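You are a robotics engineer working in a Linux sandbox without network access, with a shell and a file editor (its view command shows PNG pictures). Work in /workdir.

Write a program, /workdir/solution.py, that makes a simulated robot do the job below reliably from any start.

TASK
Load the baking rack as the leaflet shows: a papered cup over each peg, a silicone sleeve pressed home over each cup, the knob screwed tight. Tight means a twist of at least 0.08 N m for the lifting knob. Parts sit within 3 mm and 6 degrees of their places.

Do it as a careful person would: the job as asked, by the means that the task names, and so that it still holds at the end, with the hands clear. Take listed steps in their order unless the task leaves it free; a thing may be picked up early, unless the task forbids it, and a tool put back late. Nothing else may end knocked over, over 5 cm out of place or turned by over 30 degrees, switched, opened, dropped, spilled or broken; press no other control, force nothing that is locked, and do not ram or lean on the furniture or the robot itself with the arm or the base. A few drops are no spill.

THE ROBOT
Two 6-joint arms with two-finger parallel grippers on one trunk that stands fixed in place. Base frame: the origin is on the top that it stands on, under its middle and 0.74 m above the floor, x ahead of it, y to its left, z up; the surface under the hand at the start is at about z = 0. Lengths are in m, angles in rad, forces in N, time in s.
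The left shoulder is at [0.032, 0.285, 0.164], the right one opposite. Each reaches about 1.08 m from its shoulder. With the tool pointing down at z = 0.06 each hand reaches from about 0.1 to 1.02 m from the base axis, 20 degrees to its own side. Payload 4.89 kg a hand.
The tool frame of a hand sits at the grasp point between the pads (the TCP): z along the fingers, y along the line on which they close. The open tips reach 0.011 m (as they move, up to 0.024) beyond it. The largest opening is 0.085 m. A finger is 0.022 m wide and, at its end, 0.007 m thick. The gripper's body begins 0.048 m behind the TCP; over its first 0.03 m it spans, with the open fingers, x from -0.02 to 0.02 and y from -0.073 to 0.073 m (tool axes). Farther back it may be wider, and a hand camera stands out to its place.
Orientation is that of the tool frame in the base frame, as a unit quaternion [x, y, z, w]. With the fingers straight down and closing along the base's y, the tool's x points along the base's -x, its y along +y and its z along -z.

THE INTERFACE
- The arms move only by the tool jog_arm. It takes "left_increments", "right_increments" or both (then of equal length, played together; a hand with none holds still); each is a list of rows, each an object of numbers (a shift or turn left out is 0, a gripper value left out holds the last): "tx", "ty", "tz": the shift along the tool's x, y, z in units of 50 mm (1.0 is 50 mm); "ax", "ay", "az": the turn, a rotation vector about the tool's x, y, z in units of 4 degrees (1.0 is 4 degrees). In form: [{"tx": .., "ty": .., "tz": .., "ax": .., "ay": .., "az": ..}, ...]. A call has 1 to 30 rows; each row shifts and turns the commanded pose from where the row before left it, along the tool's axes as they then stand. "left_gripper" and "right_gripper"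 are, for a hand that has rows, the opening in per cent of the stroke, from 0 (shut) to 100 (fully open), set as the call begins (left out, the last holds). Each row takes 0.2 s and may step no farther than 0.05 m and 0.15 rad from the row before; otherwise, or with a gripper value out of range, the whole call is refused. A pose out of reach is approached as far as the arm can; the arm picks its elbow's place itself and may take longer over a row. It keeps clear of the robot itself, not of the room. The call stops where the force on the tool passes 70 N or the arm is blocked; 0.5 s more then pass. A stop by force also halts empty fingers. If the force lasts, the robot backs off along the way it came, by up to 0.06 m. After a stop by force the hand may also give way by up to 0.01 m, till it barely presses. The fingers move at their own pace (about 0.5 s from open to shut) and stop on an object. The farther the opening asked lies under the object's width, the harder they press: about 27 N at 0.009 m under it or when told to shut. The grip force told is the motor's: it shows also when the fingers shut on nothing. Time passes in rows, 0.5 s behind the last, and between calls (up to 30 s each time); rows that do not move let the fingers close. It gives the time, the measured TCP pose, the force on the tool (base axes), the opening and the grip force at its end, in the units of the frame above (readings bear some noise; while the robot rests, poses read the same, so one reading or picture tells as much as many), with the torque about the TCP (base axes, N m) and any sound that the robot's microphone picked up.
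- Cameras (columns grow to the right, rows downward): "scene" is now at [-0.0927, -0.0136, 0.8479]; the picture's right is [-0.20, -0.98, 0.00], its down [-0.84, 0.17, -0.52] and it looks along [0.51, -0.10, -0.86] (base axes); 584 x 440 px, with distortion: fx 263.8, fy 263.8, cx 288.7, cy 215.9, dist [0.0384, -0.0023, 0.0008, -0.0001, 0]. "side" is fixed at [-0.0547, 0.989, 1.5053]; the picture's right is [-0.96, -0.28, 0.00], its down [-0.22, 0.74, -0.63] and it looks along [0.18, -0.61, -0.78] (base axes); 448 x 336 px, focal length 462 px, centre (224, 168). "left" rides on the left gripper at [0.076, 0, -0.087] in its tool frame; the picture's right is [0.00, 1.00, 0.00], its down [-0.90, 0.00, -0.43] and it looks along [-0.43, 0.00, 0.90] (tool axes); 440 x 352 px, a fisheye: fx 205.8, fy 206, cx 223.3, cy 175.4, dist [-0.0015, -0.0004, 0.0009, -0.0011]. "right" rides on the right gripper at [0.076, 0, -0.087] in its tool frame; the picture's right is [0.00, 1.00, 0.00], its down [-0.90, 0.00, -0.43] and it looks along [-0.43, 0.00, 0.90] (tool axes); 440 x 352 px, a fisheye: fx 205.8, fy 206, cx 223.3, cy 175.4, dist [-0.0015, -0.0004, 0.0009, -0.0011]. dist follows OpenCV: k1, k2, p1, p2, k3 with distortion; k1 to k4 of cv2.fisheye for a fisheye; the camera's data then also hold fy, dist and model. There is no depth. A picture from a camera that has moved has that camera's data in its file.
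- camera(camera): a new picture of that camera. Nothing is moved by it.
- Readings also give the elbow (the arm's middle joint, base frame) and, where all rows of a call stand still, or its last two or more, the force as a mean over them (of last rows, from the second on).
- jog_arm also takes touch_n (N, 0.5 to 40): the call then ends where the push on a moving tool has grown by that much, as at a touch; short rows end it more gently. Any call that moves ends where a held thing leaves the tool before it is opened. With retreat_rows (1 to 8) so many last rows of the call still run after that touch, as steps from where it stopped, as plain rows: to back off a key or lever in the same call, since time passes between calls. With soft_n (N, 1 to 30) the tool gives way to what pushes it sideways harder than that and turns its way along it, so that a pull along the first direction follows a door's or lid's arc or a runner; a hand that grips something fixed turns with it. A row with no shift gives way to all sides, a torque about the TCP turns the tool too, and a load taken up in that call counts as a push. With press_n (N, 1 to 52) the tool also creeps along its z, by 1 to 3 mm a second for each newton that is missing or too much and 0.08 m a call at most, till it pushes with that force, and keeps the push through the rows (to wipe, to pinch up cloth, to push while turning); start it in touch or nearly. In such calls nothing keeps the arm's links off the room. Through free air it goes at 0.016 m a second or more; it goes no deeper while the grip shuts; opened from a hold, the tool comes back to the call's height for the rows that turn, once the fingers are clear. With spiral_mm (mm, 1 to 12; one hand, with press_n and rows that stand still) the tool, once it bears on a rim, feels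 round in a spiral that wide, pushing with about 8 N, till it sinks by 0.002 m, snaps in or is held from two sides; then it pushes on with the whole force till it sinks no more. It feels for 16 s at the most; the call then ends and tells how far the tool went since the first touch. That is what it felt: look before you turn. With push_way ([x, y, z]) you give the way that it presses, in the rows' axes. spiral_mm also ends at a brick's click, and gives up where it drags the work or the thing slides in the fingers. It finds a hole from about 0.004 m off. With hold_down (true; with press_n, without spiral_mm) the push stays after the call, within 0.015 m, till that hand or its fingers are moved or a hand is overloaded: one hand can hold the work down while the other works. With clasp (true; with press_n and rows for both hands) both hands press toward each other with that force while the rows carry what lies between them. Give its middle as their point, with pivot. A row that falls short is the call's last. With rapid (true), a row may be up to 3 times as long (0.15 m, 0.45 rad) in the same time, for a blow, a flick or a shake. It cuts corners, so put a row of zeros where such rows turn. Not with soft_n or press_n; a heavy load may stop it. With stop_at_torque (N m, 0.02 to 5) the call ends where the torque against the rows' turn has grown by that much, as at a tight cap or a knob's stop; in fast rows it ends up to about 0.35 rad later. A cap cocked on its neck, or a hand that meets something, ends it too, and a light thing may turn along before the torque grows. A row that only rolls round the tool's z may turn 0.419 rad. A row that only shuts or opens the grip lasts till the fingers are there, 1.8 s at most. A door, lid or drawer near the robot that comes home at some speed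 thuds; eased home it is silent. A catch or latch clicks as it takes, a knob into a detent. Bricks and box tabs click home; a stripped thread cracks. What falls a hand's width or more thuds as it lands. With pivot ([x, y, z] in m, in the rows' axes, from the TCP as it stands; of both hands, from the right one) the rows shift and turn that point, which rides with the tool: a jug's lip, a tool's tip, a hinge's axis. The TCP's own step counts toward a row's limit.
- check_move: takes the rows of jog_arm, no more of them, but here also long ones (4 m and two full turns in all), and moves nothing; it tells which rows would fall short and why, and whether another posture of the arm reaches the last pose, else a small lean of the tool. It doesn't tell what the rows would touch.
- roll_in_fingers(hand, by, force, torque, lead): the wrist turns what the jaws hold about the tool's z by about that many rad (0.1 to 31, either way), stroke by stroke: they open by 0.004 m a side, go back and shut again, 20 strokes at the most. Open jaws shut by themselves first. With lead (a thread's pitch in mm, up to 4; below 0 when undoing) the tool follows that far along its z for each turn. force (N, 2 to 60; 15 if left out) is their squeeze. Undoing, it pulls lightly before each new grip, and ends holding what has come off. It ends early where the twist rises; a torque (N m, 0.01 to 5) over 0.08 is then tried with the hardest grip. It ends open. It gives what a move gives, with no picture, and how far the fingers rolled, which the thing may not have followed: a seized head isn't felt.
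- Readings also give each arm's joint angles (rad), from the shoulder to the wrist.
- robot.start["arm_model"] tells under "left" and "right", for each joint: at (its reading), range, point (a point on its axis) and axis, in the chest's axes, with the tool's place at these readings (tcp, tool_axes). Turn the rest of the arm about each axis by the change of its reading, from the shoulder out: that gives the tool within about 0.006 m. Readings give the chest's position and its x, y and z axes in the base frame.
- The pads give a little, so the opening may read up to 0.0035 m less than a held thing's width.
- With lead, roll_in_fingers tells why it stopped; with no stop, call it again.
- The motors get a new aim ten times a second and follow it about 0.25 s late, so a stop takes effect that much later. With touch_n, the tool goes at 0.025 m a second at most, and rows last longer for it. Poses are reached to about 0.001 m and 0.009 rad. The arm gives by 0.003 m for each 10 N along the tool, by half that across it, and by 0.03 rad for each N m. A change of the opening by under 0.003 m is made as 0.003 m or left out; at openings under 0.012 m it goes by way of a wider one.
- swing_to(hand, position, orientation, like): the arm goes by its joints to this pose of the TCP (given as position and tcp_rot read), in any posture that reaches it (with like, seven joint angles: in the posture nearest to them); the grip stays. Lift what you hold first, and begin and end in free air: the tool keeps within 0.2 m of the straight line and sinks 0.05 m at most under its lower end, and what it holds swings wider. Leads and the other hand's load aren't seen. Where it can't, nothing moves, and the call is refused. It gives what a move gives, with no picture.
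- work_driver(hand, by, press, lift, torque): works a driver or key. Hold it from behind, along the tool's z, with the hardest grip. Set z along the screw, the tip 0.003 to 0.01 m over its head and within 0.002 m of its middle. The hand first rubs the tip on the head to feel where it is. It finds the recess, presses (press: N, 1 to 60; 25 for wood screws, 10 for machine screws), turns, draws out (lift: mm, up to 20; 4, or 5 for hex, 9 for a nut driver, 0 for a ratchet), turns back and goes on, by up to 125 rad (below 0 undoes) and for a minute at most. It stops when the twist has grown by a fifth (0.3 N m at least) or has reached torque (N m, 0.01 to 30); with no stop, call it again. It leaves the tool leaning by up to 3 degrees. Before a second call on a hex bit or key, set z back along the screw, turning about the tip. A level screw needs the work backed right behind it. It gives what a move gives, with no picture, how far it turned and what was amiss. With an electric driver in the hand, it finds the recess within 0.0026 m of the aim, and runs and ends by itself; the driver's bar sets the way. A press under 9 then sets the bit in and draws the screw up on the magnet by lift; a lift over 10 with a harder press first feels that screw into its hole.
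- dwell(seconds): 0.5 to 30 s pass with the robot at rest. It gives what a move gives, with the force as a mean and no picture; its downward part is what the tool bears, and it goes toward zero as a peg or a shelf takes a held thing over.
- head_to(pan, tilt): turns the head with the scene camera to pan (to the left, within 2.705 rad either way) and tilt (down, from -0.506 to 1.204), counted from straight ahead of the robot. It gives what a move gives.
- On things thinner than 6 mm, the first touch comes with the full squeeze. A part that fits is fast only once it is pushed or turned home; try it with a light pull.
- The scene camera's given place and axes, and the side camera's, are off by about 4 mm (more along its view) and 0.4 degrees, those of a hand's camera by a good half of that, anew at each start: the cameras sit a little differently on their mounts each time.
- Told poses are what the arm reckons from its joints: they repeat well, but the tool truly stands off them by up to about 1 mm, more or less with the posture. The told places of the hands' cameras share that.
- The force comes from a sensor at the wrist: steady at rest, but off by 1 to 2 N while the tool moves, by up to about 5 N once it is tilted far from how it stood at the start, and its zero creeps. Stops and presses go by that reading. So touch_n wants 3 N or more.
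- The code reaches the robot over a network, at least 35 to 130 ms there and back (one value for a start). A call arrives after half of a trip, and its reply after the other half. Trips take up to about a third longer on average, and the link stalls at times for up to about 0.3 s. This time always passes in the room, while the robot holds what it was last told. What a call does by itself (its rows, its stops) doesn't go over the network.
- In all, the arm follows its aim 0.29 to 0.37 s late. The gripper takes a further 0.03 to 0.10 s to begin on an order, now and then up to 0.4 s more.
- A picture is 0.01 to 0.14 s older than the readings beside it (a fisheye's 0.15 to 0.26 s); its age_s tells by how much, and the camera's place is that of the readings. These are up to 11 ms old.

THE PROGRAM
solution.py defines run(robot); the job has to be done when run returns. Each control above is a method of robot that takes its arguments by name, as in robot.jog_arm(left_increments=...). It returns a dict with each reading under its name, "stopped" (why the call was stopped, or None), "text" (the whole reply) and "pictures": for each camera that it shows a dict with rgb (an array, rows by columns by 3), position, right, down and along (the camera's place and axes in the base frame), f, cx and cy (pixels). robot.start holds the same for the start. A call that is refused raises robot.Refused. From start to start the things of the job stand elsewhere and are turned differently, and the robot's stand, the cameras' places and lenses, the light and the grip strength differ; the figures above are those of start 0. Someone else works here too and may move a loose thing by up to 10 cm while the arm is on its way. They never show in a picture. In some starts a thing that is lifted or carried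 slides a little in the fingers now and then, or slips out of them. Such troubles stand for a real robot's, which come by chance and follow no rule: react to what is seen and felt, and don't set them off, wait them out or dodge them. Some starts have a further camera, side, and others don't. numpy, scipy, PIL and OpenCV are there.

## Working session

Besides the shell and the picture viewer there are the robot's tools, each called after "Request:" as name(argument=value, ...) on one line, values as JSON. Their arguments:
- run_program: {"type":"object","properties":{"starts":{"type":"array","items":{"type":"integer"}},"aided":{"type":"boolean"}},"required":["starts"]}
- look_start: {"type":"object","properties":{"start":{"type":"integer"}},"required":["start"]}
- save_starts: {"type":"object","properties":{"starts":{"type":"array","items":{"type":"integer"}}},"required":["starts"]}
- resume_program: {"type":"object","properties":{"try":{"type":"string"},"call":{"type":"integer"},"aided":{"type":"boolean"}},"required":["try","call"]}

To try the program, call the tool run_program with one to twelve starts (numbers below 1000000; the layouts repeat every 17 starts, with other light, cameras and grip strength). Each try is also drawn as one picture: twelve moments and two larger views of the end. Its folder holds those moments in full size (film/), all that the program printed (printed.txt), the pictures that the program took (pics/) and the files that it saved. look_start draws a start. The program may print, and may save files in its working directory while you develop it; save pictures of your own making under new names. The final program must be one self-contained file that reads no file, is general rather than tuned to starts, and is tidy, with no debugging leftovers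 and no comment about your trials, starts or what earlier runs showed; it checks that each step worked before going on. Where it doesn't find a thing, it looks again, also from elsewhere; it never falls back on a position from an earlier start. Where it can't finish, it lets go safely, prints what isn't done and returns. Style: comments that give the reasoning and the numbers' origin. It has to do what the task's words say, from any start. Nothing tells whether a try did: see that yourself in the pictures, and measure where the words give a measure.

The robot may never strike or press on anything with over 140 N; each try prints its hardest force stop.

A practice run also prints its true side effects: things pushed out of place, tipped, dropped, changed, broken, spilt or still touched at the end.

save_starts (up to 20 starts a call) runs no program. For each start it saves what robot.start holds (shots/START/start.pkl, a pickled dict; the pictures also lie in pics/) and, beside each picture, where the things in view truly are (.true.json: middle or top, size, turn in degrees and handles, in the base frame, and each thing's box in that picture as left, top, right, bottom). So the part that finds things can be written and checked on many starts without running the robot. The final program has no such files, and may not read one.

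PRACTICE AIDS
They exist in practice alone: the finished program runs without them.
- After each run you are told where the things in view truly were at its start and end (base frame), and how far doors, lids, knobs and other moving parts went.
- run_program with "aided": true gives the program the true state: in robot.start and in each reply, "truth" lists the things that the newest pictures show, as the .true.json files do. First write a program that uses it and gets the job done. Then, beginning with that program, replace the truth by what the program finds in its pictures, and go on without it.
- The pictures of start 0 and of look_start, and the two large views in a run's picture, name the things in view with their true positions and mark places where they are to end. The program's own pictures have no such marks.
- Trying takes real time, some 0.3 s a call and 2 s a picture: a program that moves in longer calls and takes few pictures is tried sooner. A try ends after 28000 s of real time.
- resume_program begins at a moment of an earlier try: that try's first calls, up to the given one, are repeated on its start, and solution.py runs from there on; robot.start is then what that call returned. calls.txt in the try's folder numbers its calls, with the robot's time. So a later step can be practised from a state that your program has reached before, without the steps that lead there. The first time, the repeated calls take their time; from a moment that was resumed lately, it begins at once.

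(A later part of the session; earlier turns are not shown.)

Request:
run_program(starts=[27,28,33,34,35,36,37,38,40,43,47,49], aided=true)

```text
start 27: the program ran to its end; ended at 631 s after 369 calls; force stops 0; side effects: none; picture: runs/015_start27/film.png
truly, at the start (base frame, m): papered shot cup middle [0.41, 0.215, 0.039], turned -102.0 degrees; papered shot cup middle [0.38, 0.303, 0.039], turned -93.0 degrees; papered shot cup middle [0.358, -0.078, 0.039], turned 110.0 degrees; papered shot cup middle [0.169, 0.231, 0.032], turned 151.0 degrees; silicone sleeve middle [0.17, -0.199, 0.031], turned -40.0 degrees; silicone sleeve middle [0.258, -0.307, 0.026], turned -178.0 degrees; silicone sleeve middle [0.456, -0.134, 0.026], turned 78.0 degrees; silicone sleeve middle [0.385, -0.319, 0.026], turned 77.0 degrees; lifting knob middle [0.248, -0.116, 0.022], turned -118.0 degrees; baking rack leaflet middle [0.613, 0.047, 0.133], turned -91.0 degrees; baking rack middle [0.31, 0.05, 0.061], turned -90.0 degrees; baking work board middle [0.31, 0.05, 0.006], turned -90.0 degrees
truly, at the end (base frame, m): papered shot cup middle [0.348, 0.087, 0.048], turned -38.0 degrees; papered shot cup middle [0.272, 0.089, 0.048], turned 147.0 degrees; papered shot cup middle [0.348, 0.011, 0.048], turned 156.0 degrees; papered shot cup middle [0.272, 0.013, 0.048], turned -67.0 degrees; silicone sleeve middle [0.272, 0.089, 0.046], turned 5.0 degrees; silicone sleeve middle [0.272, 0.013, 0.046], turned -69.0 degrees; silicone sleeve middle [0.348, 0.011, 0.046], turned 18.0 degrees; silicone sleeve middle [0.348, 0.087, 0.046], turned 168.0 degrees; lifting knob middle [0.31, 0.05, 0.112], turned -46.0 degrees; baking rack leaflet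 middle [0.613, 0.047, 0.133], turned -91.0 degrees
Mishap: the cup slipped out of the left hand.
The rack is loaded.

start 28: the program ran to its end; ended at 820 s after 463 calls; force stops 0; side effects: none; picture: runs/015_start28/film.png
truly, at the start (base frame, m): papered shot cup middle [0.405, 0.105, 0.019], turned -86.0 degrees; papered shot cup middle [0.146, 0.186, 0.039], turned 36.0 degrees; papered shot cup middle [0.352, 0.263, 0.039], turned -161.0 degrees; papered shot cup middle [0.271, 0.272, 0.039], turned -175.0 degrees; silicone sleeve middle [0.408, -0.282, 0.026], turned -84.0 degrees; silicone sleeve middle [0.31, -0.198, 0.037], turned 62.0 degrees; silicone sleeve middle [0.27, -0.288, 0.037], turned 100.0 degrees; silicone sleeve middle [0.173, -0.325, 0.037], turned 46.0 degrees; lifting knob middle [0.152, -0.205, 0.022], turned -63.0 degrees; baking rack leaflet middle [0.527, -0.024, 0.133], turned -91.0 degrees
truly, at the end (base frame, m): papered shot cup middle [0.22, -0.085, 0.048], turned 140.0 degrees; papered shot cup middle [0.222, -0.01, 0.048], turned 51.0 degrees; papered shot cup middle [0.297, -0.086, 0.048], turned 166.0 degrees; papered shot cup middle [0.297, -0.01, 0.048], turned -127.0 degrees; silicone sleeve middle [0.297, -0.01, 0.046], turned -163.0 degrees; silicone sleeve middle [0.297, -0.086, 0.046], turned 155.0 degrees; silicone sleeve middle [0.222, -0.01, 0.046], turned 131.0 degrees; silicone sleeve middle [0.22, -0.085, 0.046], turned 32.0 degrees; lifting knob middle [0.259, -0.049, 0.112], turned 138.0 degrees; baking rack leaflet middle [0.527, -0.024, 0.133], turned -91.0 degrees
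Mishap: the cup slipped out of the left hand.
Mishap: the cup slipped out of the left hand.
The rack is loaded.

start 33: the program ran to its end; ended at 622 s after 357 calls; force stops 0; side effects: none; picture: runs/015_start33/film.png
truly, at the start (base frame, m): papered shot cup middle [0.45, 0.008, 0.033], turned 109.0 degrees; papered shot cup middle [0.318, 0.417, 0.039], turned 5.0 degrees; papered shot cup middle [0.471, 0.298, 0.019], turned 69.0 degrees; papered shot cup middle [0.359, 0.243, 0.039], turned 170.0 degrees; silicone sleeve middle [0.17, -0.031, 0.031], turned -113.0 degrees; silicone sleeve middle [0.363, -0.194, 0.037], turned -107.0 degrees; silicone sleeve middle [0.238, -0.199, 0.037], turned -100.0 degrees; silicone sleeve middle [0.452, -0.103, 0.026], turned 95.0 degrees; lifting knob middle [0.321, -0.273, 0.011], turned 48.0 degrees; baking rack leaflet middle [0.595, 0.112, 0.133], turned -90.0 degrees; baking rack middle [0.31, 0.1, 0.061], turned -90.0 degrees; baking work board middle [0.31, 0.1, 0.006], turned -90.0 degrees
truly, at the end (base frame, m): papered shot cup middle [0.349, 0.063, 0.048], turned 67.0 degrees; papered shot cup middle [0.272, 0.137, 0.048], turned -144.0 degrees; papered shot cup middle [0.272, 0.063, 0.048], turned -115.0 degrees; papered shot cup middle [0.348, 0.139, 0.048], turned -130.0 degrees; silicone sleeve middle [0.348, 0.139, 0.046], turned 129.0 degrees; silicone sleeve middle [0.272, 0.063, 0.046], turned -6.0 degrees; silicone sleeve middle [0.272, 0.137, 0.046], turned -27.0 degrees; silicone sleeve middle [0.349, 0.063, 0.046], turned -150.0 degrees; lifting knob middle [0.31, 0.1, 0.112], turned -102.0 degrees; baking rack leaflet middle [0.595, 0.112, 0.133],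 turned -90.0 degrees
The rack is loaded.

start 34: the program ran to its end; ended at 659 s after 398 calls; force stops 0; side effects: none; picture: runs/015_start34/film.png
truly, at the start (base frame, m): papered shot cup middle [0.206, 0.29, 0.039], turned 83.0 degrees; papered shot cup middle [0.173, 0.187, 0.033], turned 163.0 degrees; papered shot cup middle [0.35, 0.322, 0.039], turned -124.0 degrees; papered shot cup middle [0.337, 0.241, 0.039], turned -60.0 degrees; silicone sleeve middle [0.24, -0.15, 0.037], turned -170.0 degrees; silicone sleeve middle [0.452, -0.087, 0.026], turned -127.0 degrees; silicone sleeve middle [0.33, -0.358, 0.026], turned -92.0 degrees; silicone sleeve middle [0.446, -0.268, 0.032], turned 160.0 degrees; lifting knob middle [0.231, -0.347, 0.011], turned -10.0 degrees; baking rack leaflet middle [0.618, -0.069, 0.133], turned -91.0 degrees; baking rack middle [0.31, 0.0, 0.061], turned -90.0 degrees; baking work board middle [0.31, 0.0, 0.006], turned -90.0 degrees
truly, at the end (base frame, m): papered shot cup middle [0.274, 0.036, 0.048], turned -51.0 degrees; papered shot cup middle [0.35, -0.038, 0.048], turned 153.0 degrees; papered shot cup middle [0.273, -0.04, 0.048], turned -110.0 degrees; papered shot cup middle [0.35, 0.036, 0.048], turned -135.0 degrees; silicone sleeve middle [0.273, -0.04, 0.046], turned -75.0 degrees; silicone sleeve middle [0.35, -0.038, 0.046], turned -22.0 degrees; silicone sleeve middle [0.274, 0.036, 0.046], turned -107.0 degrees; silicone sleeve middle [0.35, 0.036, 0.046], turned -152.0 degrees; lifting knob middle [0.311, -0.001, 0.112], turned 147.0 degrees; baking rack leaflet middle [0.618, -0.069, 0.133], turned -91.0 degrees
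Mishap: the left hand ended 25 mm from its goal (stopped in row 7 (left hand): the force on the tool changed by as much as was asked; the commanded pose now lies on the row's line, as far along as the tool got).
The rack is loaded.

start 35: the program ran to its end; ended at 575 s after 331 calls; force stops 0; side effects: none; picture: runs/015_start35/film.png
truly, at the start (base frame, m): papered shot cup middle [0.3, 0.227, 0.039], turned 119.0 degrees; papered shot cup middle [0.457, 0.262, 0.028], turned -97.0 degrees; papered shot cup middle [0.368, 0.3, 0.039], turned -157.0 degrees; papered shot cup middle [0.241, 0.312, 0.039], turned -160.0 degrees; silicone sleeve middle [0.438, -0.172, 0.033], turned 145.0 degrees; silicone sleeve middle [0.181, -0.24, 0.033], turned -147.0 degrees; silicone sleeve middle [0.4, -0.276, 0.037], turned 129.0 degrees; silicone sleeve middle [0.274, -0.135, 0.037], turned -114.0 degrees; lifting knob middle [0.173, -0.147, 0.011], turned -61.0 degrees; baking rack leaflet middle [0.61, 0.099, 0.133], turned -87.0 degrees; baking rack middle [0.31, 0.05, 0.061], turned -90.0 degrees; baking work board middle [0.31, 0.05, 0.006], turned -90.0 degrees
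truly, at the end (base frame, m): papered shot cup middle [0.271, 0.087, 0.048], turned 89.0 degrees; papered shot cup middle [0.347, 0.012, 0.048], turned -142.0 degrees; papered shot cup middle [0.348, 0.087, 0.048], turned -111.0 degrees; papered shot cup middle [0.271, 0.013, 0.048], turned 80.0 degrees; silicone sleeve middle [0.348, 0.087, 0.046], turned -158.0 degrees; silicone sleeve middle [0.271, 0.087, 0.046], turned -115.0 degrees; silicone sleeve middle [0.347, 0.012, 0.046], turned 78.0 degrees; silicone sleeve middle [0.271, 0.013, 0.046], turned -109.0 degrees; lifting knob middle [0.309, 0.05, 0.112], turned -133.0 degrees; baking rack leaflet middle [0.61, 0.099, 0.133], turned -87.0 degrees
The rack is loaded.

start 36: the program ran to its end; ended at 605 s after 358 calls; force stops 0; side effects: none; picture: runs/015_start36/film.png
truly, at the start (base frame, m): papered shot cup middle [0.47, 0.253, 0.032], turned 82.0 degrees; papered shot cup middle [0.347, 0.318, 0.039], turned -68.0 degrees; papered shot cup middle [0.31, 0.142, 0.039], turned -156.0 degrees; papered shot cup middle [0.247, 0.259, 0.039], turned -139.0 degrees; silicone sleeve middle [0.411, -0.129, 0.037], turned 169.0 degrees; silicone sleeve middle [0.419, -0.24, 0.037], turned 70.0 degrees; silicone sleeve middle [0.233, -0.316, 0.037], turned -57.0 degrees; silicone sleeve middle [0.207, -0.21, 0.037], turned -118.0 degrees; lifting knob middle [0.324, -0.342, 0.014], turned 43.0 degrees; baking rack leaflet middle [0.597, 0.057, 0.133], turned -86.0 degrees; baking rack middle [0.31, 0.0, 0.061], turned -90.0 degrees; baking work board middle [0.31, 0.0, 0.006], turned -90.0 degrees
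truly, at the end (base frame, m): papered shot cup middle [0.349, -0.036, 0.048], turned 169.0 degrees; papered shot cup middle [0.272, -0.037, 0.048], turned -144.0 degrees; papered shot cup middle [0.273, 0.039, 0.048], turned -170.0 degrees; papered shot cup middle [0.349, 0.04, 0.048], turned 116.0 degrees; silicone sleeve middle [0.349, -0.036, 0.046], turned -84.0 degrees; silicone sleeve middle [0.349, 0.04, 0.046], turned 111.0 degrees; silicone sleeve middle [0.273, 0.039, 0.046], turned -108.0 degrees; silicone sleeve middle [0.272, -0.037, 0.046], turned -135.0 degrees; lifting knob middle [0.31, 0.001, 0.112], turned -156.0 degrees; baking rack leaflet middle [0.597, 0.057, 0.133], turned -86.0 degrees
The rack is loaded.

start 37: the program ran to its end; ended at 672 s after 396 calls; force stops 0; side effects: none; picture: runs/015_start37/film.png
truly, at the start (base frame, m): papered shot cup middle [0.358, 0.246, 0.039], turned -111.0 degrees; papered shot cup middle [0.294, 0.414, 0.039], turned -51.0 degrees; papered shot cup middle [0.102, 0.275, 0.019], turned 92.0 degrees; papered shot cup middle [0.371, 0.327, 0.039], turned 170.0 degrees; silicone sleeve middle [0.346, -0.202, 0.037], turned -5.0 degrees; silicone sleeve middle [0.235, -0.275, 0.026], turned 90.0 degrees; silicone sleeve middle [0.328, -0.052, 0.037], turned 114.0 degrees; silicone sleeve middle [0.168, -0.041, 0.037], turned -167.0 degrees; lifting knob middle [0.214, -0.19, 0.022], turned 79.0 degrees; baking rack leaflet middle [0.531, 0.132, 0.133], turned -96.0 degrees
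truly, at the end (base frame, m): papered shot cup middle [0.299, 0.137, 0.048], turned 175.0 degrees; papered shot cup middle [0.299, 0.061, 0.048], turned -96.0 degrees; papered shot cup middle [0.223, 0.061, 0.048], turned -3.0 degrees; papered shot cup middle [0.223, 0.138, 0.048], turned -131.0 degrees; silicone sleeve middle [0.299, 0.137, 0.046], turned 31.0 degrees; silicone sleeve middle [0.223, 0.138, 0.046], turned 74.0 degrees; silicone sleeve middle [0.299, 0.061, 0.046], turned -161.0 degrees; silicone sleeve middle [0.223, 0.061, 0.046], turned -114.0 degrees; lifting knob middle [0.26, 0.1, 0.112], turned -39.0 degrees; baking rack leaflet middle [0.531, 0.132, 0.133], turned -96.0 degrees
Mishap: the cup is not to be seen in its place.
Mishap: the cup is not where it was seen.
The rack is loaded.

start 38: the program ran to its end; ended at 662 s after 387 calls; force stops 0; side effects: none; picture: runs/015_start38/film.png
truly, at the start (base frame, m): papered shot cup middle [0.38, 0.147, 0.039], turned -105.0 degrees; papered shot cup middle [0.421, 0.225, 0.039], turned -174.0 degrees; papered shot cup middle [0.326, 0.366, 0.019], turned 167.0 degrees; papered shot cup middle [0.35, 0.26, 0.039], turned -3.0 degrees; silicone sleeve middle [0.278, -0.202, 0.037], turned -97.0 degrees; silicone sleeve middle [0.411, -0.248, 0.037], turned -163.0 degrees; silicone sleeve middle [0.17, -0.232, 0.031], turned 70.0 degrees; silicone sleeve middle [0.167, -0.092, 0.031], turned -54.0 degrees; lifting knob middle [0.342, -0.136, 0.022], turned -123.0 degrees; baking rack leaflet middle [0.613, 0.031, 0.133], turned -88.0 degrees; baking rack middle [0.31, 0.0, 0.061], turned -90.0 degrees; baking work board middle [0.31, 0.0, 0.006], turned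 -90.0 degrees
truly, at the end (base frame, m): papered shot cup middle [0.348, 0.037, 0.048], turned -77.0 degrees; papered shot cup middle [0.272, 0.037, 0.048], turned 127.0 degrees; papered shot cup middle [0.271, -0.038, 0.048], turned -123.0 degrees; papered shot cup middle [0.346, -0.038, 0.048], turned -48.0 degrees; silicone sleeve middle [0.271, -0.038, 0.046], turned -75.0 degrees; silicone sleeve middle [0.346, -0.038, 0.046], turned -24.0 degrees; silicone sleeve middle [0.348, 0.037, 0.046], turned 31.0 degrees; silicone sleeve middle [0.272, 0.037, 0.046], turned -79.0 degrees; lifting knob middle [0.309, 0.0, 0.112], turned 35.0 degrees; baking rack leaflet middle [0.613, 0.031, 0.133], turned -88.0 degrees
Mishap: the cup slipped out of the left hand.
The rack is loaded.

start 40: the program ran to its end; ended at 694 s after 418 calls; force stops 0; side effects: none; picture: runs/015_start40/film.png
truly, at the start (base frame, m): papered shot cup middle [0.109, 0.188, 0.019], turned -77.0 degrees; papered shot cup middle [0.357, 0.246, 0.039], turned -55.0 degrees; papered shot cup middle [0.401, 0.09, 0.032], turned -144.0 degrees; papered shot cup middle [0.31, 0.149, 0.039], turned -97.0 degrees; silicone sleeve middle [0.127, -0.23, 0.032], turned -18.0 degrees; silicone sleeve middle [0.402, -0.17, 0.026], turned -154.0 degrees; silicone sleeve middle [0.235, -0.195, 0.037], turned -148.0 degrees; silicone sleeve middle [0.35, -0.357, 0.031], turned -97.0 degrees; lifting knob middle [0.273, -0.392, 0.011], turned -150.0 degrees; baking rack leaflet middle [0.561, -0.015, 0.133], turned -90.0 degrees; baking rack middle [0.26, 0.0, 0.061], turned -90.0 degrees; baking work board middle [0.26, 0.0, 0.006], turned -90.0 degrees
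truly, at the end (base frame, m): papered shot cup middle [0.222, -0.039, 0.048], turned 121.0 degrees; papered shot cup middle [0.223, 0.038, 0.048], turned 5.0 degrees; papered shot cup middle [0.298, -0.04, 0.048], turned 172.0 degrees; papered shot cup middle [0.299, 0.036, 0.048], turned 158.0 degrees; silicone sleeve middle [0.223, 0.038, 0.046], turned 58.0 degrees; silicone sleeve middle [0.298, -0.04, 0.046], turned 142.0 degrees; silicone sleeve middle [0.222, -0.039, 0.046], turned 179.0 degrees; silicone sleeve middle [0.299, 0.036, 0.046], turned -135.0 degrees; lifting knob middle [0.26, -0.001, 0.112], turned 35.0 degrees; baking rack leaflet middle [0.561, -0.015, 0.133], turned -90.0 degrees
Mishap: the right hand ended 33 mm from its goal (None).
The rack is loaded.

start 43: the program ran to its end; ended at 787 s after 473 calls; force stops 0; side effects: none; picture: runs/015_start43/film.png
truly, at the start (base frame, m): papered shot cup middle [0.155, 0.198, 0.019], turned -100.0 degrees; papered shot cup middle [0.454, 0.203, 0.028], turned 79.0 degrees; papered shot cup middle [0.334, 0.317, 0.039], turned -22.0 degrees; papered shot cup middle [0.37, 0.145, 0.039], turned 127.0 degrees; silicone sleeve middle [0.382, -0.165, 0.037], turned 85.0 degrees; silicone sleeve middle [0.344, -0.309, 0.037], turned -37.0 degrees; silicone sleeve middle [0.257, -0.349, 0.032], turned -29.0 degrees; silicone sleeve middle [0.458, -0.179, 0.026], turned 178.0 degrees; lifting knob middle [0.15, -0.109, 0.011], turned -106.0 degrees; baking rack leaflet middle [0.617, 0.01, 0.133], turned -89.0 degrees; baking rack middle [0.31, 0.0, 0.061], turned -90.0 degrees; baking work board middle [0.31, 0.0, 0.006], turned -90.0 degrees
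truly, at the end (base frame, m): papered shot cup middle [0.27, -0.016, 0.048], turned -146.0 degrees; papered shot cup middle [0.277, 0.059, 0.048], turned 29.0 degrees; papered shot cup middle [0.347, -0.022, 0.048], turned -72.0 degrees; papered shot cup middle [0.352, 0.055, 0.048], turned -154.0 degrees; silicone sleeve middle [0.347, -0.022, 0.046], turned 13.0 degrees; silicone sleeve middle [0.352, 0.055, 0.046], turned -15.0 degrees; silicone sleeve middle [0.277, 0.059, 0.046], turned -22.0 degrees; silicone sleeve middle [0.27, -0.016, 0.046], turned -61.0 degrees; lifting knob middle [0.312, 0.019, 0.112], turned -43.0 degrees; baking rack leaflet middle [0.617, 0.01, 0.133], turned -89.0 degrees
Mishap: the rack is not where it was seen.
The rack is loaded.

start 47: the program ran to its end; ended at 590 s after 363 calls; force stops 0; side effects: none; picture: runs/015_start47/film.png
truly, at the start (base frame, m): papered shot cup middle [0.175, 0.361, 0.033], turned 78.0 degrees; papered shot cup middle [0.421, 0.271, 0.039], turned 174.0 degrees; papered shot cup middle [0.452, 0.002, 0.032], turned 124.0 degrees; papered shot cup middle [0.331, 0.382, 0.039], turned -146.0 degrees; silicone sleeve middle [0.356, -0.281, 0.026], turned 177.0 degrees; silicone sleeve middle [0.219, -0.243, 0.033], turned -32.0 degrees; silicone sleeve middle [0.178, -0.034, 0.032], turned -16.0 degrees; silicone sleeve middle [0.438, -0.122, 0.033], turned -97.0 degrees; lifting knob middle [0.26, -0.032, 0.022], turned 67.0 degrees; baking rack leaflet middle [0.615, 0.057, 0.133], turned -90.0 degrees; baking rack middle [0.31, 0.1, 0.061], turned -90.0 degrees; baking work board middle [0.31, 0.1, 0.006], turned -90.0 degrees
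truly, at the end (base frame, m): papered shot cup middle [0.273, 0.063, 0.048], turned 28.0 degrees; papered shot cup middle [0.348, 0.138, 0.048], turned -140.0 degrees; papered shot cup middle [0.347, 0.062, 0.048], turned 80.0 degrees; papered shot cup middle [0.272, 0.138, 0.048], turned 117.0 degrees; silicone sleeve middle [0.273, 0.063, 0.046], turned -123.0 degrees; silicone sleeve middle [0.348, 0.138, 0.046], turned 97.0 degrees; silicone sleeve middle [0.272, 0.138, 0.046], turned -38.0 degrees; silicone sleeve middle [0.347, 0.062, 0.046], turned -151.0 degrees; lifting knob middle [0.31, 0.101, 0.112], turned 179.0 degrees; baking rack leaflet middle [0.615, 0.057, 0.133], turned -90.0 degrees
Mishap: the cup slipped out of the left hand.
The rack is loaded.

start 49: the program ran to its end; ended at 697 s after 408 calls; force stops 0; side effects: none; picture: runs/015_start49/film.png
truly, at the start (base frame, m): papered shot cup middle [0.283, 0.311, 0.039], turned 1.0 degrees; papered shot cup middle [0.46, 0.077, 0.028], turned 66.0 degrees; papered shot cup middle [0.148, 0.234, 0.019], turned 59.0 degrees; papered shot cup middle [0.334, 0.139, 0.039], turned 118.0 degrees; silicone sleeve middle [0.406, -0.277, 0.037], turned -75.0 degrees; silicone sleeve middle [0.306, -0.398, 0.026], turned -178.0 degrees; silicone sleeve middle [0.172, -0.168, 0.031], turned 55.0 degrees; silicone sleeve middle [0.313, -0.181, 0.037], turned 11.0 degrees; lifting knob middle [0.44, -0.174, 0.013], turned 57.0 degrees; baking rack leaflet middle [0.604, 0.029, 0.133], turned -90.0 degrees; baking rack middle [0.31, 0.0, 0.061], turned -90.0 degrees; baking work board middle [0.31, 0.0, 0.006], turned -90.0 degrees
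truly, at the end (base frame, m): papered shot cup middle [0.276, -0.031, 0.048], turned -46.0 degrees; papered shot cup middle [0.352, 0.043, 0.048], turned 125.0 degrees; papered shot cup middle [0.351, -0.031, 0.048], turned 116.0 degrees; papered shot cup middle [0.275, 0.044, 0.048], turned 102.0 degrees; silicone sleeve middle [0.351, -0.031, 0.046], turned -125.0 degrees; silicone sleeve middle [0.352, 0.043, 0.046], turned -51.0 degrees; silicone sleeve middle [0.275, 0.044, 0.046], turned 103.0 degrees; silicone sleeve middle [0.276, -0.031, 0.046], turned 25.0 degrees; lifting knob middle [0.313, 0.006, 0.112], turned -108.0 degrees; baking rack leaflet middle [0.604, 0.029, 0.133], turned -90.0 degrees
Mishap: the rack is not where it was seen.
The rack is loaded.
```

```bash
cd /workdir; for s in 37 43 49 28; do echo == $s; grep -B8 "!! Mishap" runs/015_start$s/log.txt | grep -v " parts " | cut -c1-125; done; grep short runs/015_start40/log.txt | cut -c1-200
```

```text
== 37
138s c83 p20 grip left cup 0 0.0387 None
144s c87 p21 held 0.7502 [-0.0022 -0.0001 -0.0011] 3.653 <cup [298, 62, 97] 0d>
144s c87 p21 fit_rack 0.6854 [0.2599 0.1002]
150s c90 p21 lower -0.0005 True [0.2 -0.3 0.6]
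154s c94 p22 fit_rack 0.7048 [0.2601 0.1004]
154s c94 p22 confirm 0.5049 <cup [298, 62, 49] 1d>
163s c103 p25 fit_rack 0.6602 [0.26 0.1004]
163s c103 p25 confirm 0.5657 <cup [298, 62, 49] 1d>
163s c103 p25 !! Mishap: the cup is not to be seen in its place.
182s c116 p29 fit_rack 0.692 [0.2598 0.1001]
196s c123 p31 close <cup [301, 62, 42] 164d> 0.5297 [0.7061] [0.332]
200s c126 p32 close <cup [300, 53, 39] 0d> 0.6039 [0] [0]
203s c129 p33 close <cup [301, 61, 43] 163d> 0.5217 [0.7022] [0.3765]
206s c132 p34 close <cup [312, 63, 46] 41d> 0.4294 [0.3476] [0.0628]
206s c132 p34 !! Mishap: the cup is not where it was seen.
== 43
388s c248 p50 lower 0.0013 True [0.4 0.8 -0.2]
397s c256 p52 close <sleeve [270, -241, 36] 0d> 0.9127 [0.828] [1]
397s c256 p52 plan right 5.6 1
402s c259 p52 grip right sleeve 5.6 0.0059 None
407s c263 p53 held 0.6473 [0.0114 -0.0004 -0.0072] 13.49 <sleeve [273, 40, 122] 0d>
407s c263 p53 fit_rack 0.1394 [0.3104 0.0013]
414s c269 p55 held 0.8958 [0.0016 -0.0001 -0.0005] 7.356 <sleeve [254, 156, 84] 13d>
420s c272 p55 lower -0.0014 True [0.4 0 0.7]
422s c274 p55 !! Mishap: the rack is not where it was seen.
== 49
340s c209 p42 lower 0.0023 True [-0.7 0.7 1.6]
354s c217 p44 close <sleeve [290, -162, 37] 0d> 0.82 [0.6782] [1]
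354s c217 p44 plan right 5.6 1
360s c220 p44 grip right sleeve 5.6 0.006 None
364s c224 p45 held 0.8659 [0.0005 -0.0008 -0.0011] 1.062 <sleeve [272, 36, 123] 0d>
364s c224 p45 fit_rack 0.337 [0.3114 -0.0004]
371s c230 p47 held 0.8534 [0.0002 -0.0002 0.0002] 0.4353 <sleeve [231, 139, 78] 1d>
377s c233 p47 lower -0.0011 True [-0.7 0 1.2]
380s c235 p47 !! Mishap: the rack is not where it was seen.
== 28
118s c67 p17 held 0.549 [-0.001 0.0004 -0] 2.889 <cup [299, -12, 99] 0d>
118s c67 p17 fit_rack 0.8169 [0.2599 -0.049]
125s c70 p17 lower 0.0009 True [0.1 0.2 1.1]
129s c74 p18 fit_rack 0.8129 [0.2602 -0.0493]
129s c74 p18 confirm 0.6583 <cup [299, -11, 48] 0d>
139s c80 p20 close <cup [352, 264, 38] 0d> 0.7873 [0.8678] [1]
139s c80 p20 plan left 0 2
145s c83 p20 grip left cup 0 0.0387 None
147s c84 p20 !! Mishap: the cup slipped out of the left hand.
164s c97 p24 fit_rack 0.7833 [0.2596 -0.0493]
181s c104 p26 close <cup [352, 263, 39] 0d> 0.7749 [0.8718] [1]
181s c104 p26 plan left 0 3
187s c107 p26 grip left cup 0 0.0384 None
190s c109 p26 !! Mishap: the cup slipped out of the left hand.
347s c214 p45 short right [0.7089 0.7053 0.0018 0.702 -0.7053 -0.0987 -0.0683 0.0712 -0.9951 0.1719 -0.2532 0.1054] [0.1698 -0.251 0.0723] 0.0279
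```

```bash
cd /workdir && ls && wc -l src/*.py && cat src/00_head.py src/10_geometry.py src/20_things.py
```

```text
__pycache__
build.sh
dev
pics
runs
shots
solution.py
src
start0
v
    7 src/00_head.py
   87 src/10_geometry.py
  131 src/20_things.py
  124 src/30_arm.py
  290 src/40_vision.py
  119 src/45_parts.py
  168 src/50_motion.py
  186 src/60_plan.py
  430 src/70_job.py
 1542 total
import itertools
from dataclasses import dataclass

import cv2
import numpy as np
from scipy import ndimage
from scipy.spatial.transform import Rotation


# ------------------------------------------------------------------ geometry

X, Y, UP = np.eye(3)
DOWN = np.diag([-1.0, 1.0, -1.0])  # tool axes: fingers down, hand camera toward the robot


def unit(v):
    return v / np.maximum(np.linalg.norm(v, axis=-1, keepdims=True), 1e-12)


def dot(a, b):
    return (a * b).sum(-1)


def turn(axis, angle):
    """Rotation matrix (or a stack of them, for an array of angles) about a unit axis."""
    vectors = np.multiply.outer(angle, axis)
    return Rotation.from_rotvec(vectors.reshape(-1, 3)).as_matrix().reshape(np.shape(angle) + (3, 3))


def pose(position, axes=DOWN):
    """4 x 4 pose(s) from position(s) and axes."""
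    position, axes = np.asarray(position, float), np.asarray(axes, float)
    out = np.zeros(np.broadcast_shapes(position.shape[:-1], axes.shape[:-2]) + (4, 4))
    out[..., :3, :3], out[..., :3, 3], out[..., 3, 3] = axes, position, 1.0
    return out


def shifted(poses, shift):
    out = np.array(poses)
    out[..., :3, 3] += shift
    return out


def backed(poses, distance):
    """The pose(s) drawn back along the tool's own axis."""
    return shifted(poses, -distance * poses[..., :3, 2])


def carry(poses, points):
    """Points given in the frame of the pose(s), in the base frame."""
    return points @ np.swapaxes(poses[..., :3, :3], -1, -2) + poses[..., None, :3, 3]


def across(axis):
    """Two unit vectors that make a right-handed frame with the axis."""
    first = unit(np.cross(np.where(np.abs(axis[..., 1:2]) < 0.9, Y, X), axis))
    return first, np.cross(axis, first)


def frame_at(origin, axis):
    return pose(origin, np.stack([*across(axis), axis], -1))


def angle_between(a, b):
    return np.arccos(np.clip(dot(a, b), -1.0, 1.0))


def gap(a, b):
    """Distance and angle between two poses."""
    twist = Rotation.from_matrix(a[:3, :3].T @ b[:3, :3])
    return np.linalg.norm(a[:3, 3] - b[:3, 3]), twist.magnitude()


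def line(a, b, step=0.02, swing=0.1):
    """Poses from a to b, both included, in a straight line and turning evenly."""
    distance, angle = gap(a, b)
    t = np.linspace(0, 1, 1 + max(1, int(np.ceil(max(distance / step, angle / swing)))))[:, None]
    twist = Rotation.from_matrix(a[:3, :3].T @ b[:3, :3]).as_rotvec()
    return pose(a[:3, 3] + t * (b[:3, 3] - a[:3, 3]), a[:3, :3] @ Rotation.from_rotvec(t * twist).as_matrix())


def box_distance(points, frame, half):
    d = np.abs((points - frame[:3, 3]) @ frame[:3, :3]) - half
    return np.linalg.norm(np.maximum(d, 0), axis=-1) + np.minimum(d.max(-1), 0)


def cone_distance(points, foot, axis, height, foot_radius, top_radius):
    """Distance to a cut-off cone; near enough for slender tapers."""
    offset = points - foot
    along = offset @ axis
    radius = foot_radius + (top_radius - foot_radius) * np.clip(along / height, 0, 1)
    out = np.sqrt(np.maximum(dot(offset, offset) - along**2, 0)) - radius
    over = np.abs(along - height / 2) - height / 2
    return np.hypot(np.maximum(out, 0), np.maximum(over, 0)) + np.minimum(np.maximum(out, over), 0)


# ------------------------------------------------------------------ the things
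# Sizes are those of the things as measured in close hand-camera pictures and by touch.

@dataclass(frozen=True)
class Kind:
    """A round part: (height, radius) of its rims, foot first, the way up that it is fitted."""
    name: str
    rims: tuple
    wall: float = 0.0  # thickness, for a tube that is open at both ends

    @property
    def height(self):
        return self.rims[-1][0]

    @property
    def radius(self):
        return max(radius for _, radius in self.rims)


CUP = Kind("cup", ((0.0, 0.0227), (0.055, 0.0163)))
SLEEVE = Kind("sleeve", ((0.0, 0.0259), (0.051, 0.0206)), wall=0.0035)
KNOB = Kind("knob", ((0.0, 0.007), (0.003, 0.0156), (0.016, 0.0156), (0.021, 0.0)))
PLATE = Kind("plate", ((0.0, 0.0844), (0.007, 0.0844)))
PEG = Kind("peg", ((0.0, 0.0185), (0.022, 0.0166), (0.0305, 0.0111)))
POST = Kind("post", ((0.0, 0.006), (0.0805, 0.006)))
STUD = Kind("stud", ((0.0, 0.003), (0.0095, 0.003)))

BOARD_HALF = np.array([0.115, 0.33, 0.0055])
BOARD_TOP, PLATE_TOP, PEG_CIRCLE = 0.011, 0.021, 0.0538
LABEL = np.array([(x, y, BOARD_TOP) for x in (-0.117, -0.098) for y in (0.207, 0.326)])  # in the board's frame
LEAFLET_WIDTH, LEAFLET_LENGTH, LEAFLET_LEAN = 0.42, 0.282, np.radians(20)


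@dataclass(eq=False)
class Part:
    kind: Kind
    foot: np.ndarray
    axis: np.ndarray

    @classmethod
    def about(cls, kind, middle, axis):
        return cls(kind, middle - axis * kind.height / 2, axis)

    @property
    def middle(self):
        return self.foot + self.axis * self.kind.height / 2

    @property
    def frame(self):
        return frame_at(self.foot, self.axis)

    @property
    def tilt(self):
        return angle_between(self.axis, UP)

    def moved(self, transform):
        return Part(self.kind, carry(transform, self.foot[None])[0], transform[:3, :3] @ self.axis)

    def rim_points(self):
        rings = [ring(radius, height, np.linspace(0, 2 * np.pi, 16, endpoint=False)) for height, radius in self.kind.rims]
        return carry(self.frame, np.vstack(rings))

    def distance(self, points):
        rims, widest = self.kind.rims, self.kind.radius
        top_radius = rims[-1][1] if len(rims) == 2 else widest  # a bulging part counts as a drum
        return cone_distance(points, self.foot, self.axis, self.kind.height, widest, top_radius)


def ring(radius, height, angles):
    return np.stack(np.broadcast_arrays(radius * np.cos(angles), radius * np.sin(angles), height), -1)


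def flat_frame(x, y, yaw, z=0.0):
    return pose(np.stack(np.broadcast_arrays(x, y, z), -1), turn(UP, yaw))


SHEET = pose(np.zeros(3), turn(Y, LEAFLET_LEAN))  # in the leaflet's frame: x out of its back, z up the sheet
PEG_FEET = ring(PEG_CIRCLE, PLATE_TOP, np.pi / 4 + np.pi / 2 * np.arange(4))  # in the rack's frame
POST_TOP = PLATE_TOP + POST.height
POST_SEAT = 4  # the seats of the rack are its four pegs and the post


class Scene:
    """What is known of the work place. Board, rack and leaflet are level frames at z = 0 once found,
    the first two under their middles, the leaflet's in the middle of its lower front edge."""

    # The arms keep within these bounds, inside the walls behind and to the right of the top
    # and under the shelf over its far half.
    FAR, RIGHT, SHELF_FRONT, SHELF_UNDERSIDE = 0.68, -0.535, 0.36, 0.70

    def __init__(self):
        self.board = self.leaflet = self.rack = None
        self.loose = []
        self.empty = []  # parts that a close look did not bear out
        self.loads = [PEG] * 4 + [STUD]  # the outermost thing at each seat

    def rack_parts(self):
        """The rack with all that is on it: the seats' loads first, the plate last."""
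        places = [*zip(self.loads, [*PEG_FEET, POST_TOP * UP]), (POST, PLATE_TOP * UP), (PLATE, (PLATE_TOP - PLATE.height) * UP)]
        return [Part(kind, foot, UP).moved(self.rack) for kind, foot in places]

    def ground_height(self, points):
        inside = np.abs((points - self.board[:3, 3]) @ self.board[:3, :2]) < BOARD_HALF[:2]
        return BOARD_TOP * inside.all(-1)

    def ground_distance(self, points):
        """Distance to the top and the board on it."""
        if self.board is None:
            return points[..., 2] - BOARD_TOP
        return np.minimum(points[..., 2], box_distance(points, shifted(self.board, BOARD_TOP / 2 * UP), BOARD_HALF))

    def thing_distance(self, points, but=None):
        """Distance to everything that stands on the top or bounds it, but for what is at one part's place."""
        x, y, z = np.moveaxis(points, -1, 0)
        d = [self.FAR - x, y - self.RIGHT, np.maximum(self.SHELF_FRONT - x, self.SHELF_UNDERSIDE - z)]
        if self.leaflet is None:  # it could be anywhere behind the board
            d.append(np.maximum(0.40 - x, z - LEAFLET_LENGTH * np.cos(LEAFLET_LEAN)))
        else:  # a tent card: its front and its back
            half = np.array([0.002, LEAFLET_WIDTH / 2, LEAFLET_LENGTH / 2])
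            back = self.leaflet @ flat_frame(2 * LEAFLET_LENGTH * np.sin(LEAFLET_LEAN), 0.0, np.pi)
            d += [box_distance(points, side @ SHEET @ pose(half * [1, 0, 1], np.eye(3)), half) for side in (self.leaflet, back)]
        parts = self.loose + (self.rack_parts() if self.rack is not None else [])
        d += [part.distance(points) for part in parts if but is None or np.linalg.norm(part.middle - but.middle) > 0.02]
        return np.min(d, axis=0)

    def resting(self, kind, axis, places):
        """The middles that a part with this axis has when it rests on the ground at these places."""
        rim, places = Part.about(kind, np.zeros(3), axis).rim_points(), places * [1, 1, 0]
        return places + (self.ground_height(places[..., None, :] + rim) - rim[:, 2]).max(-1)[..., None] * UP
```

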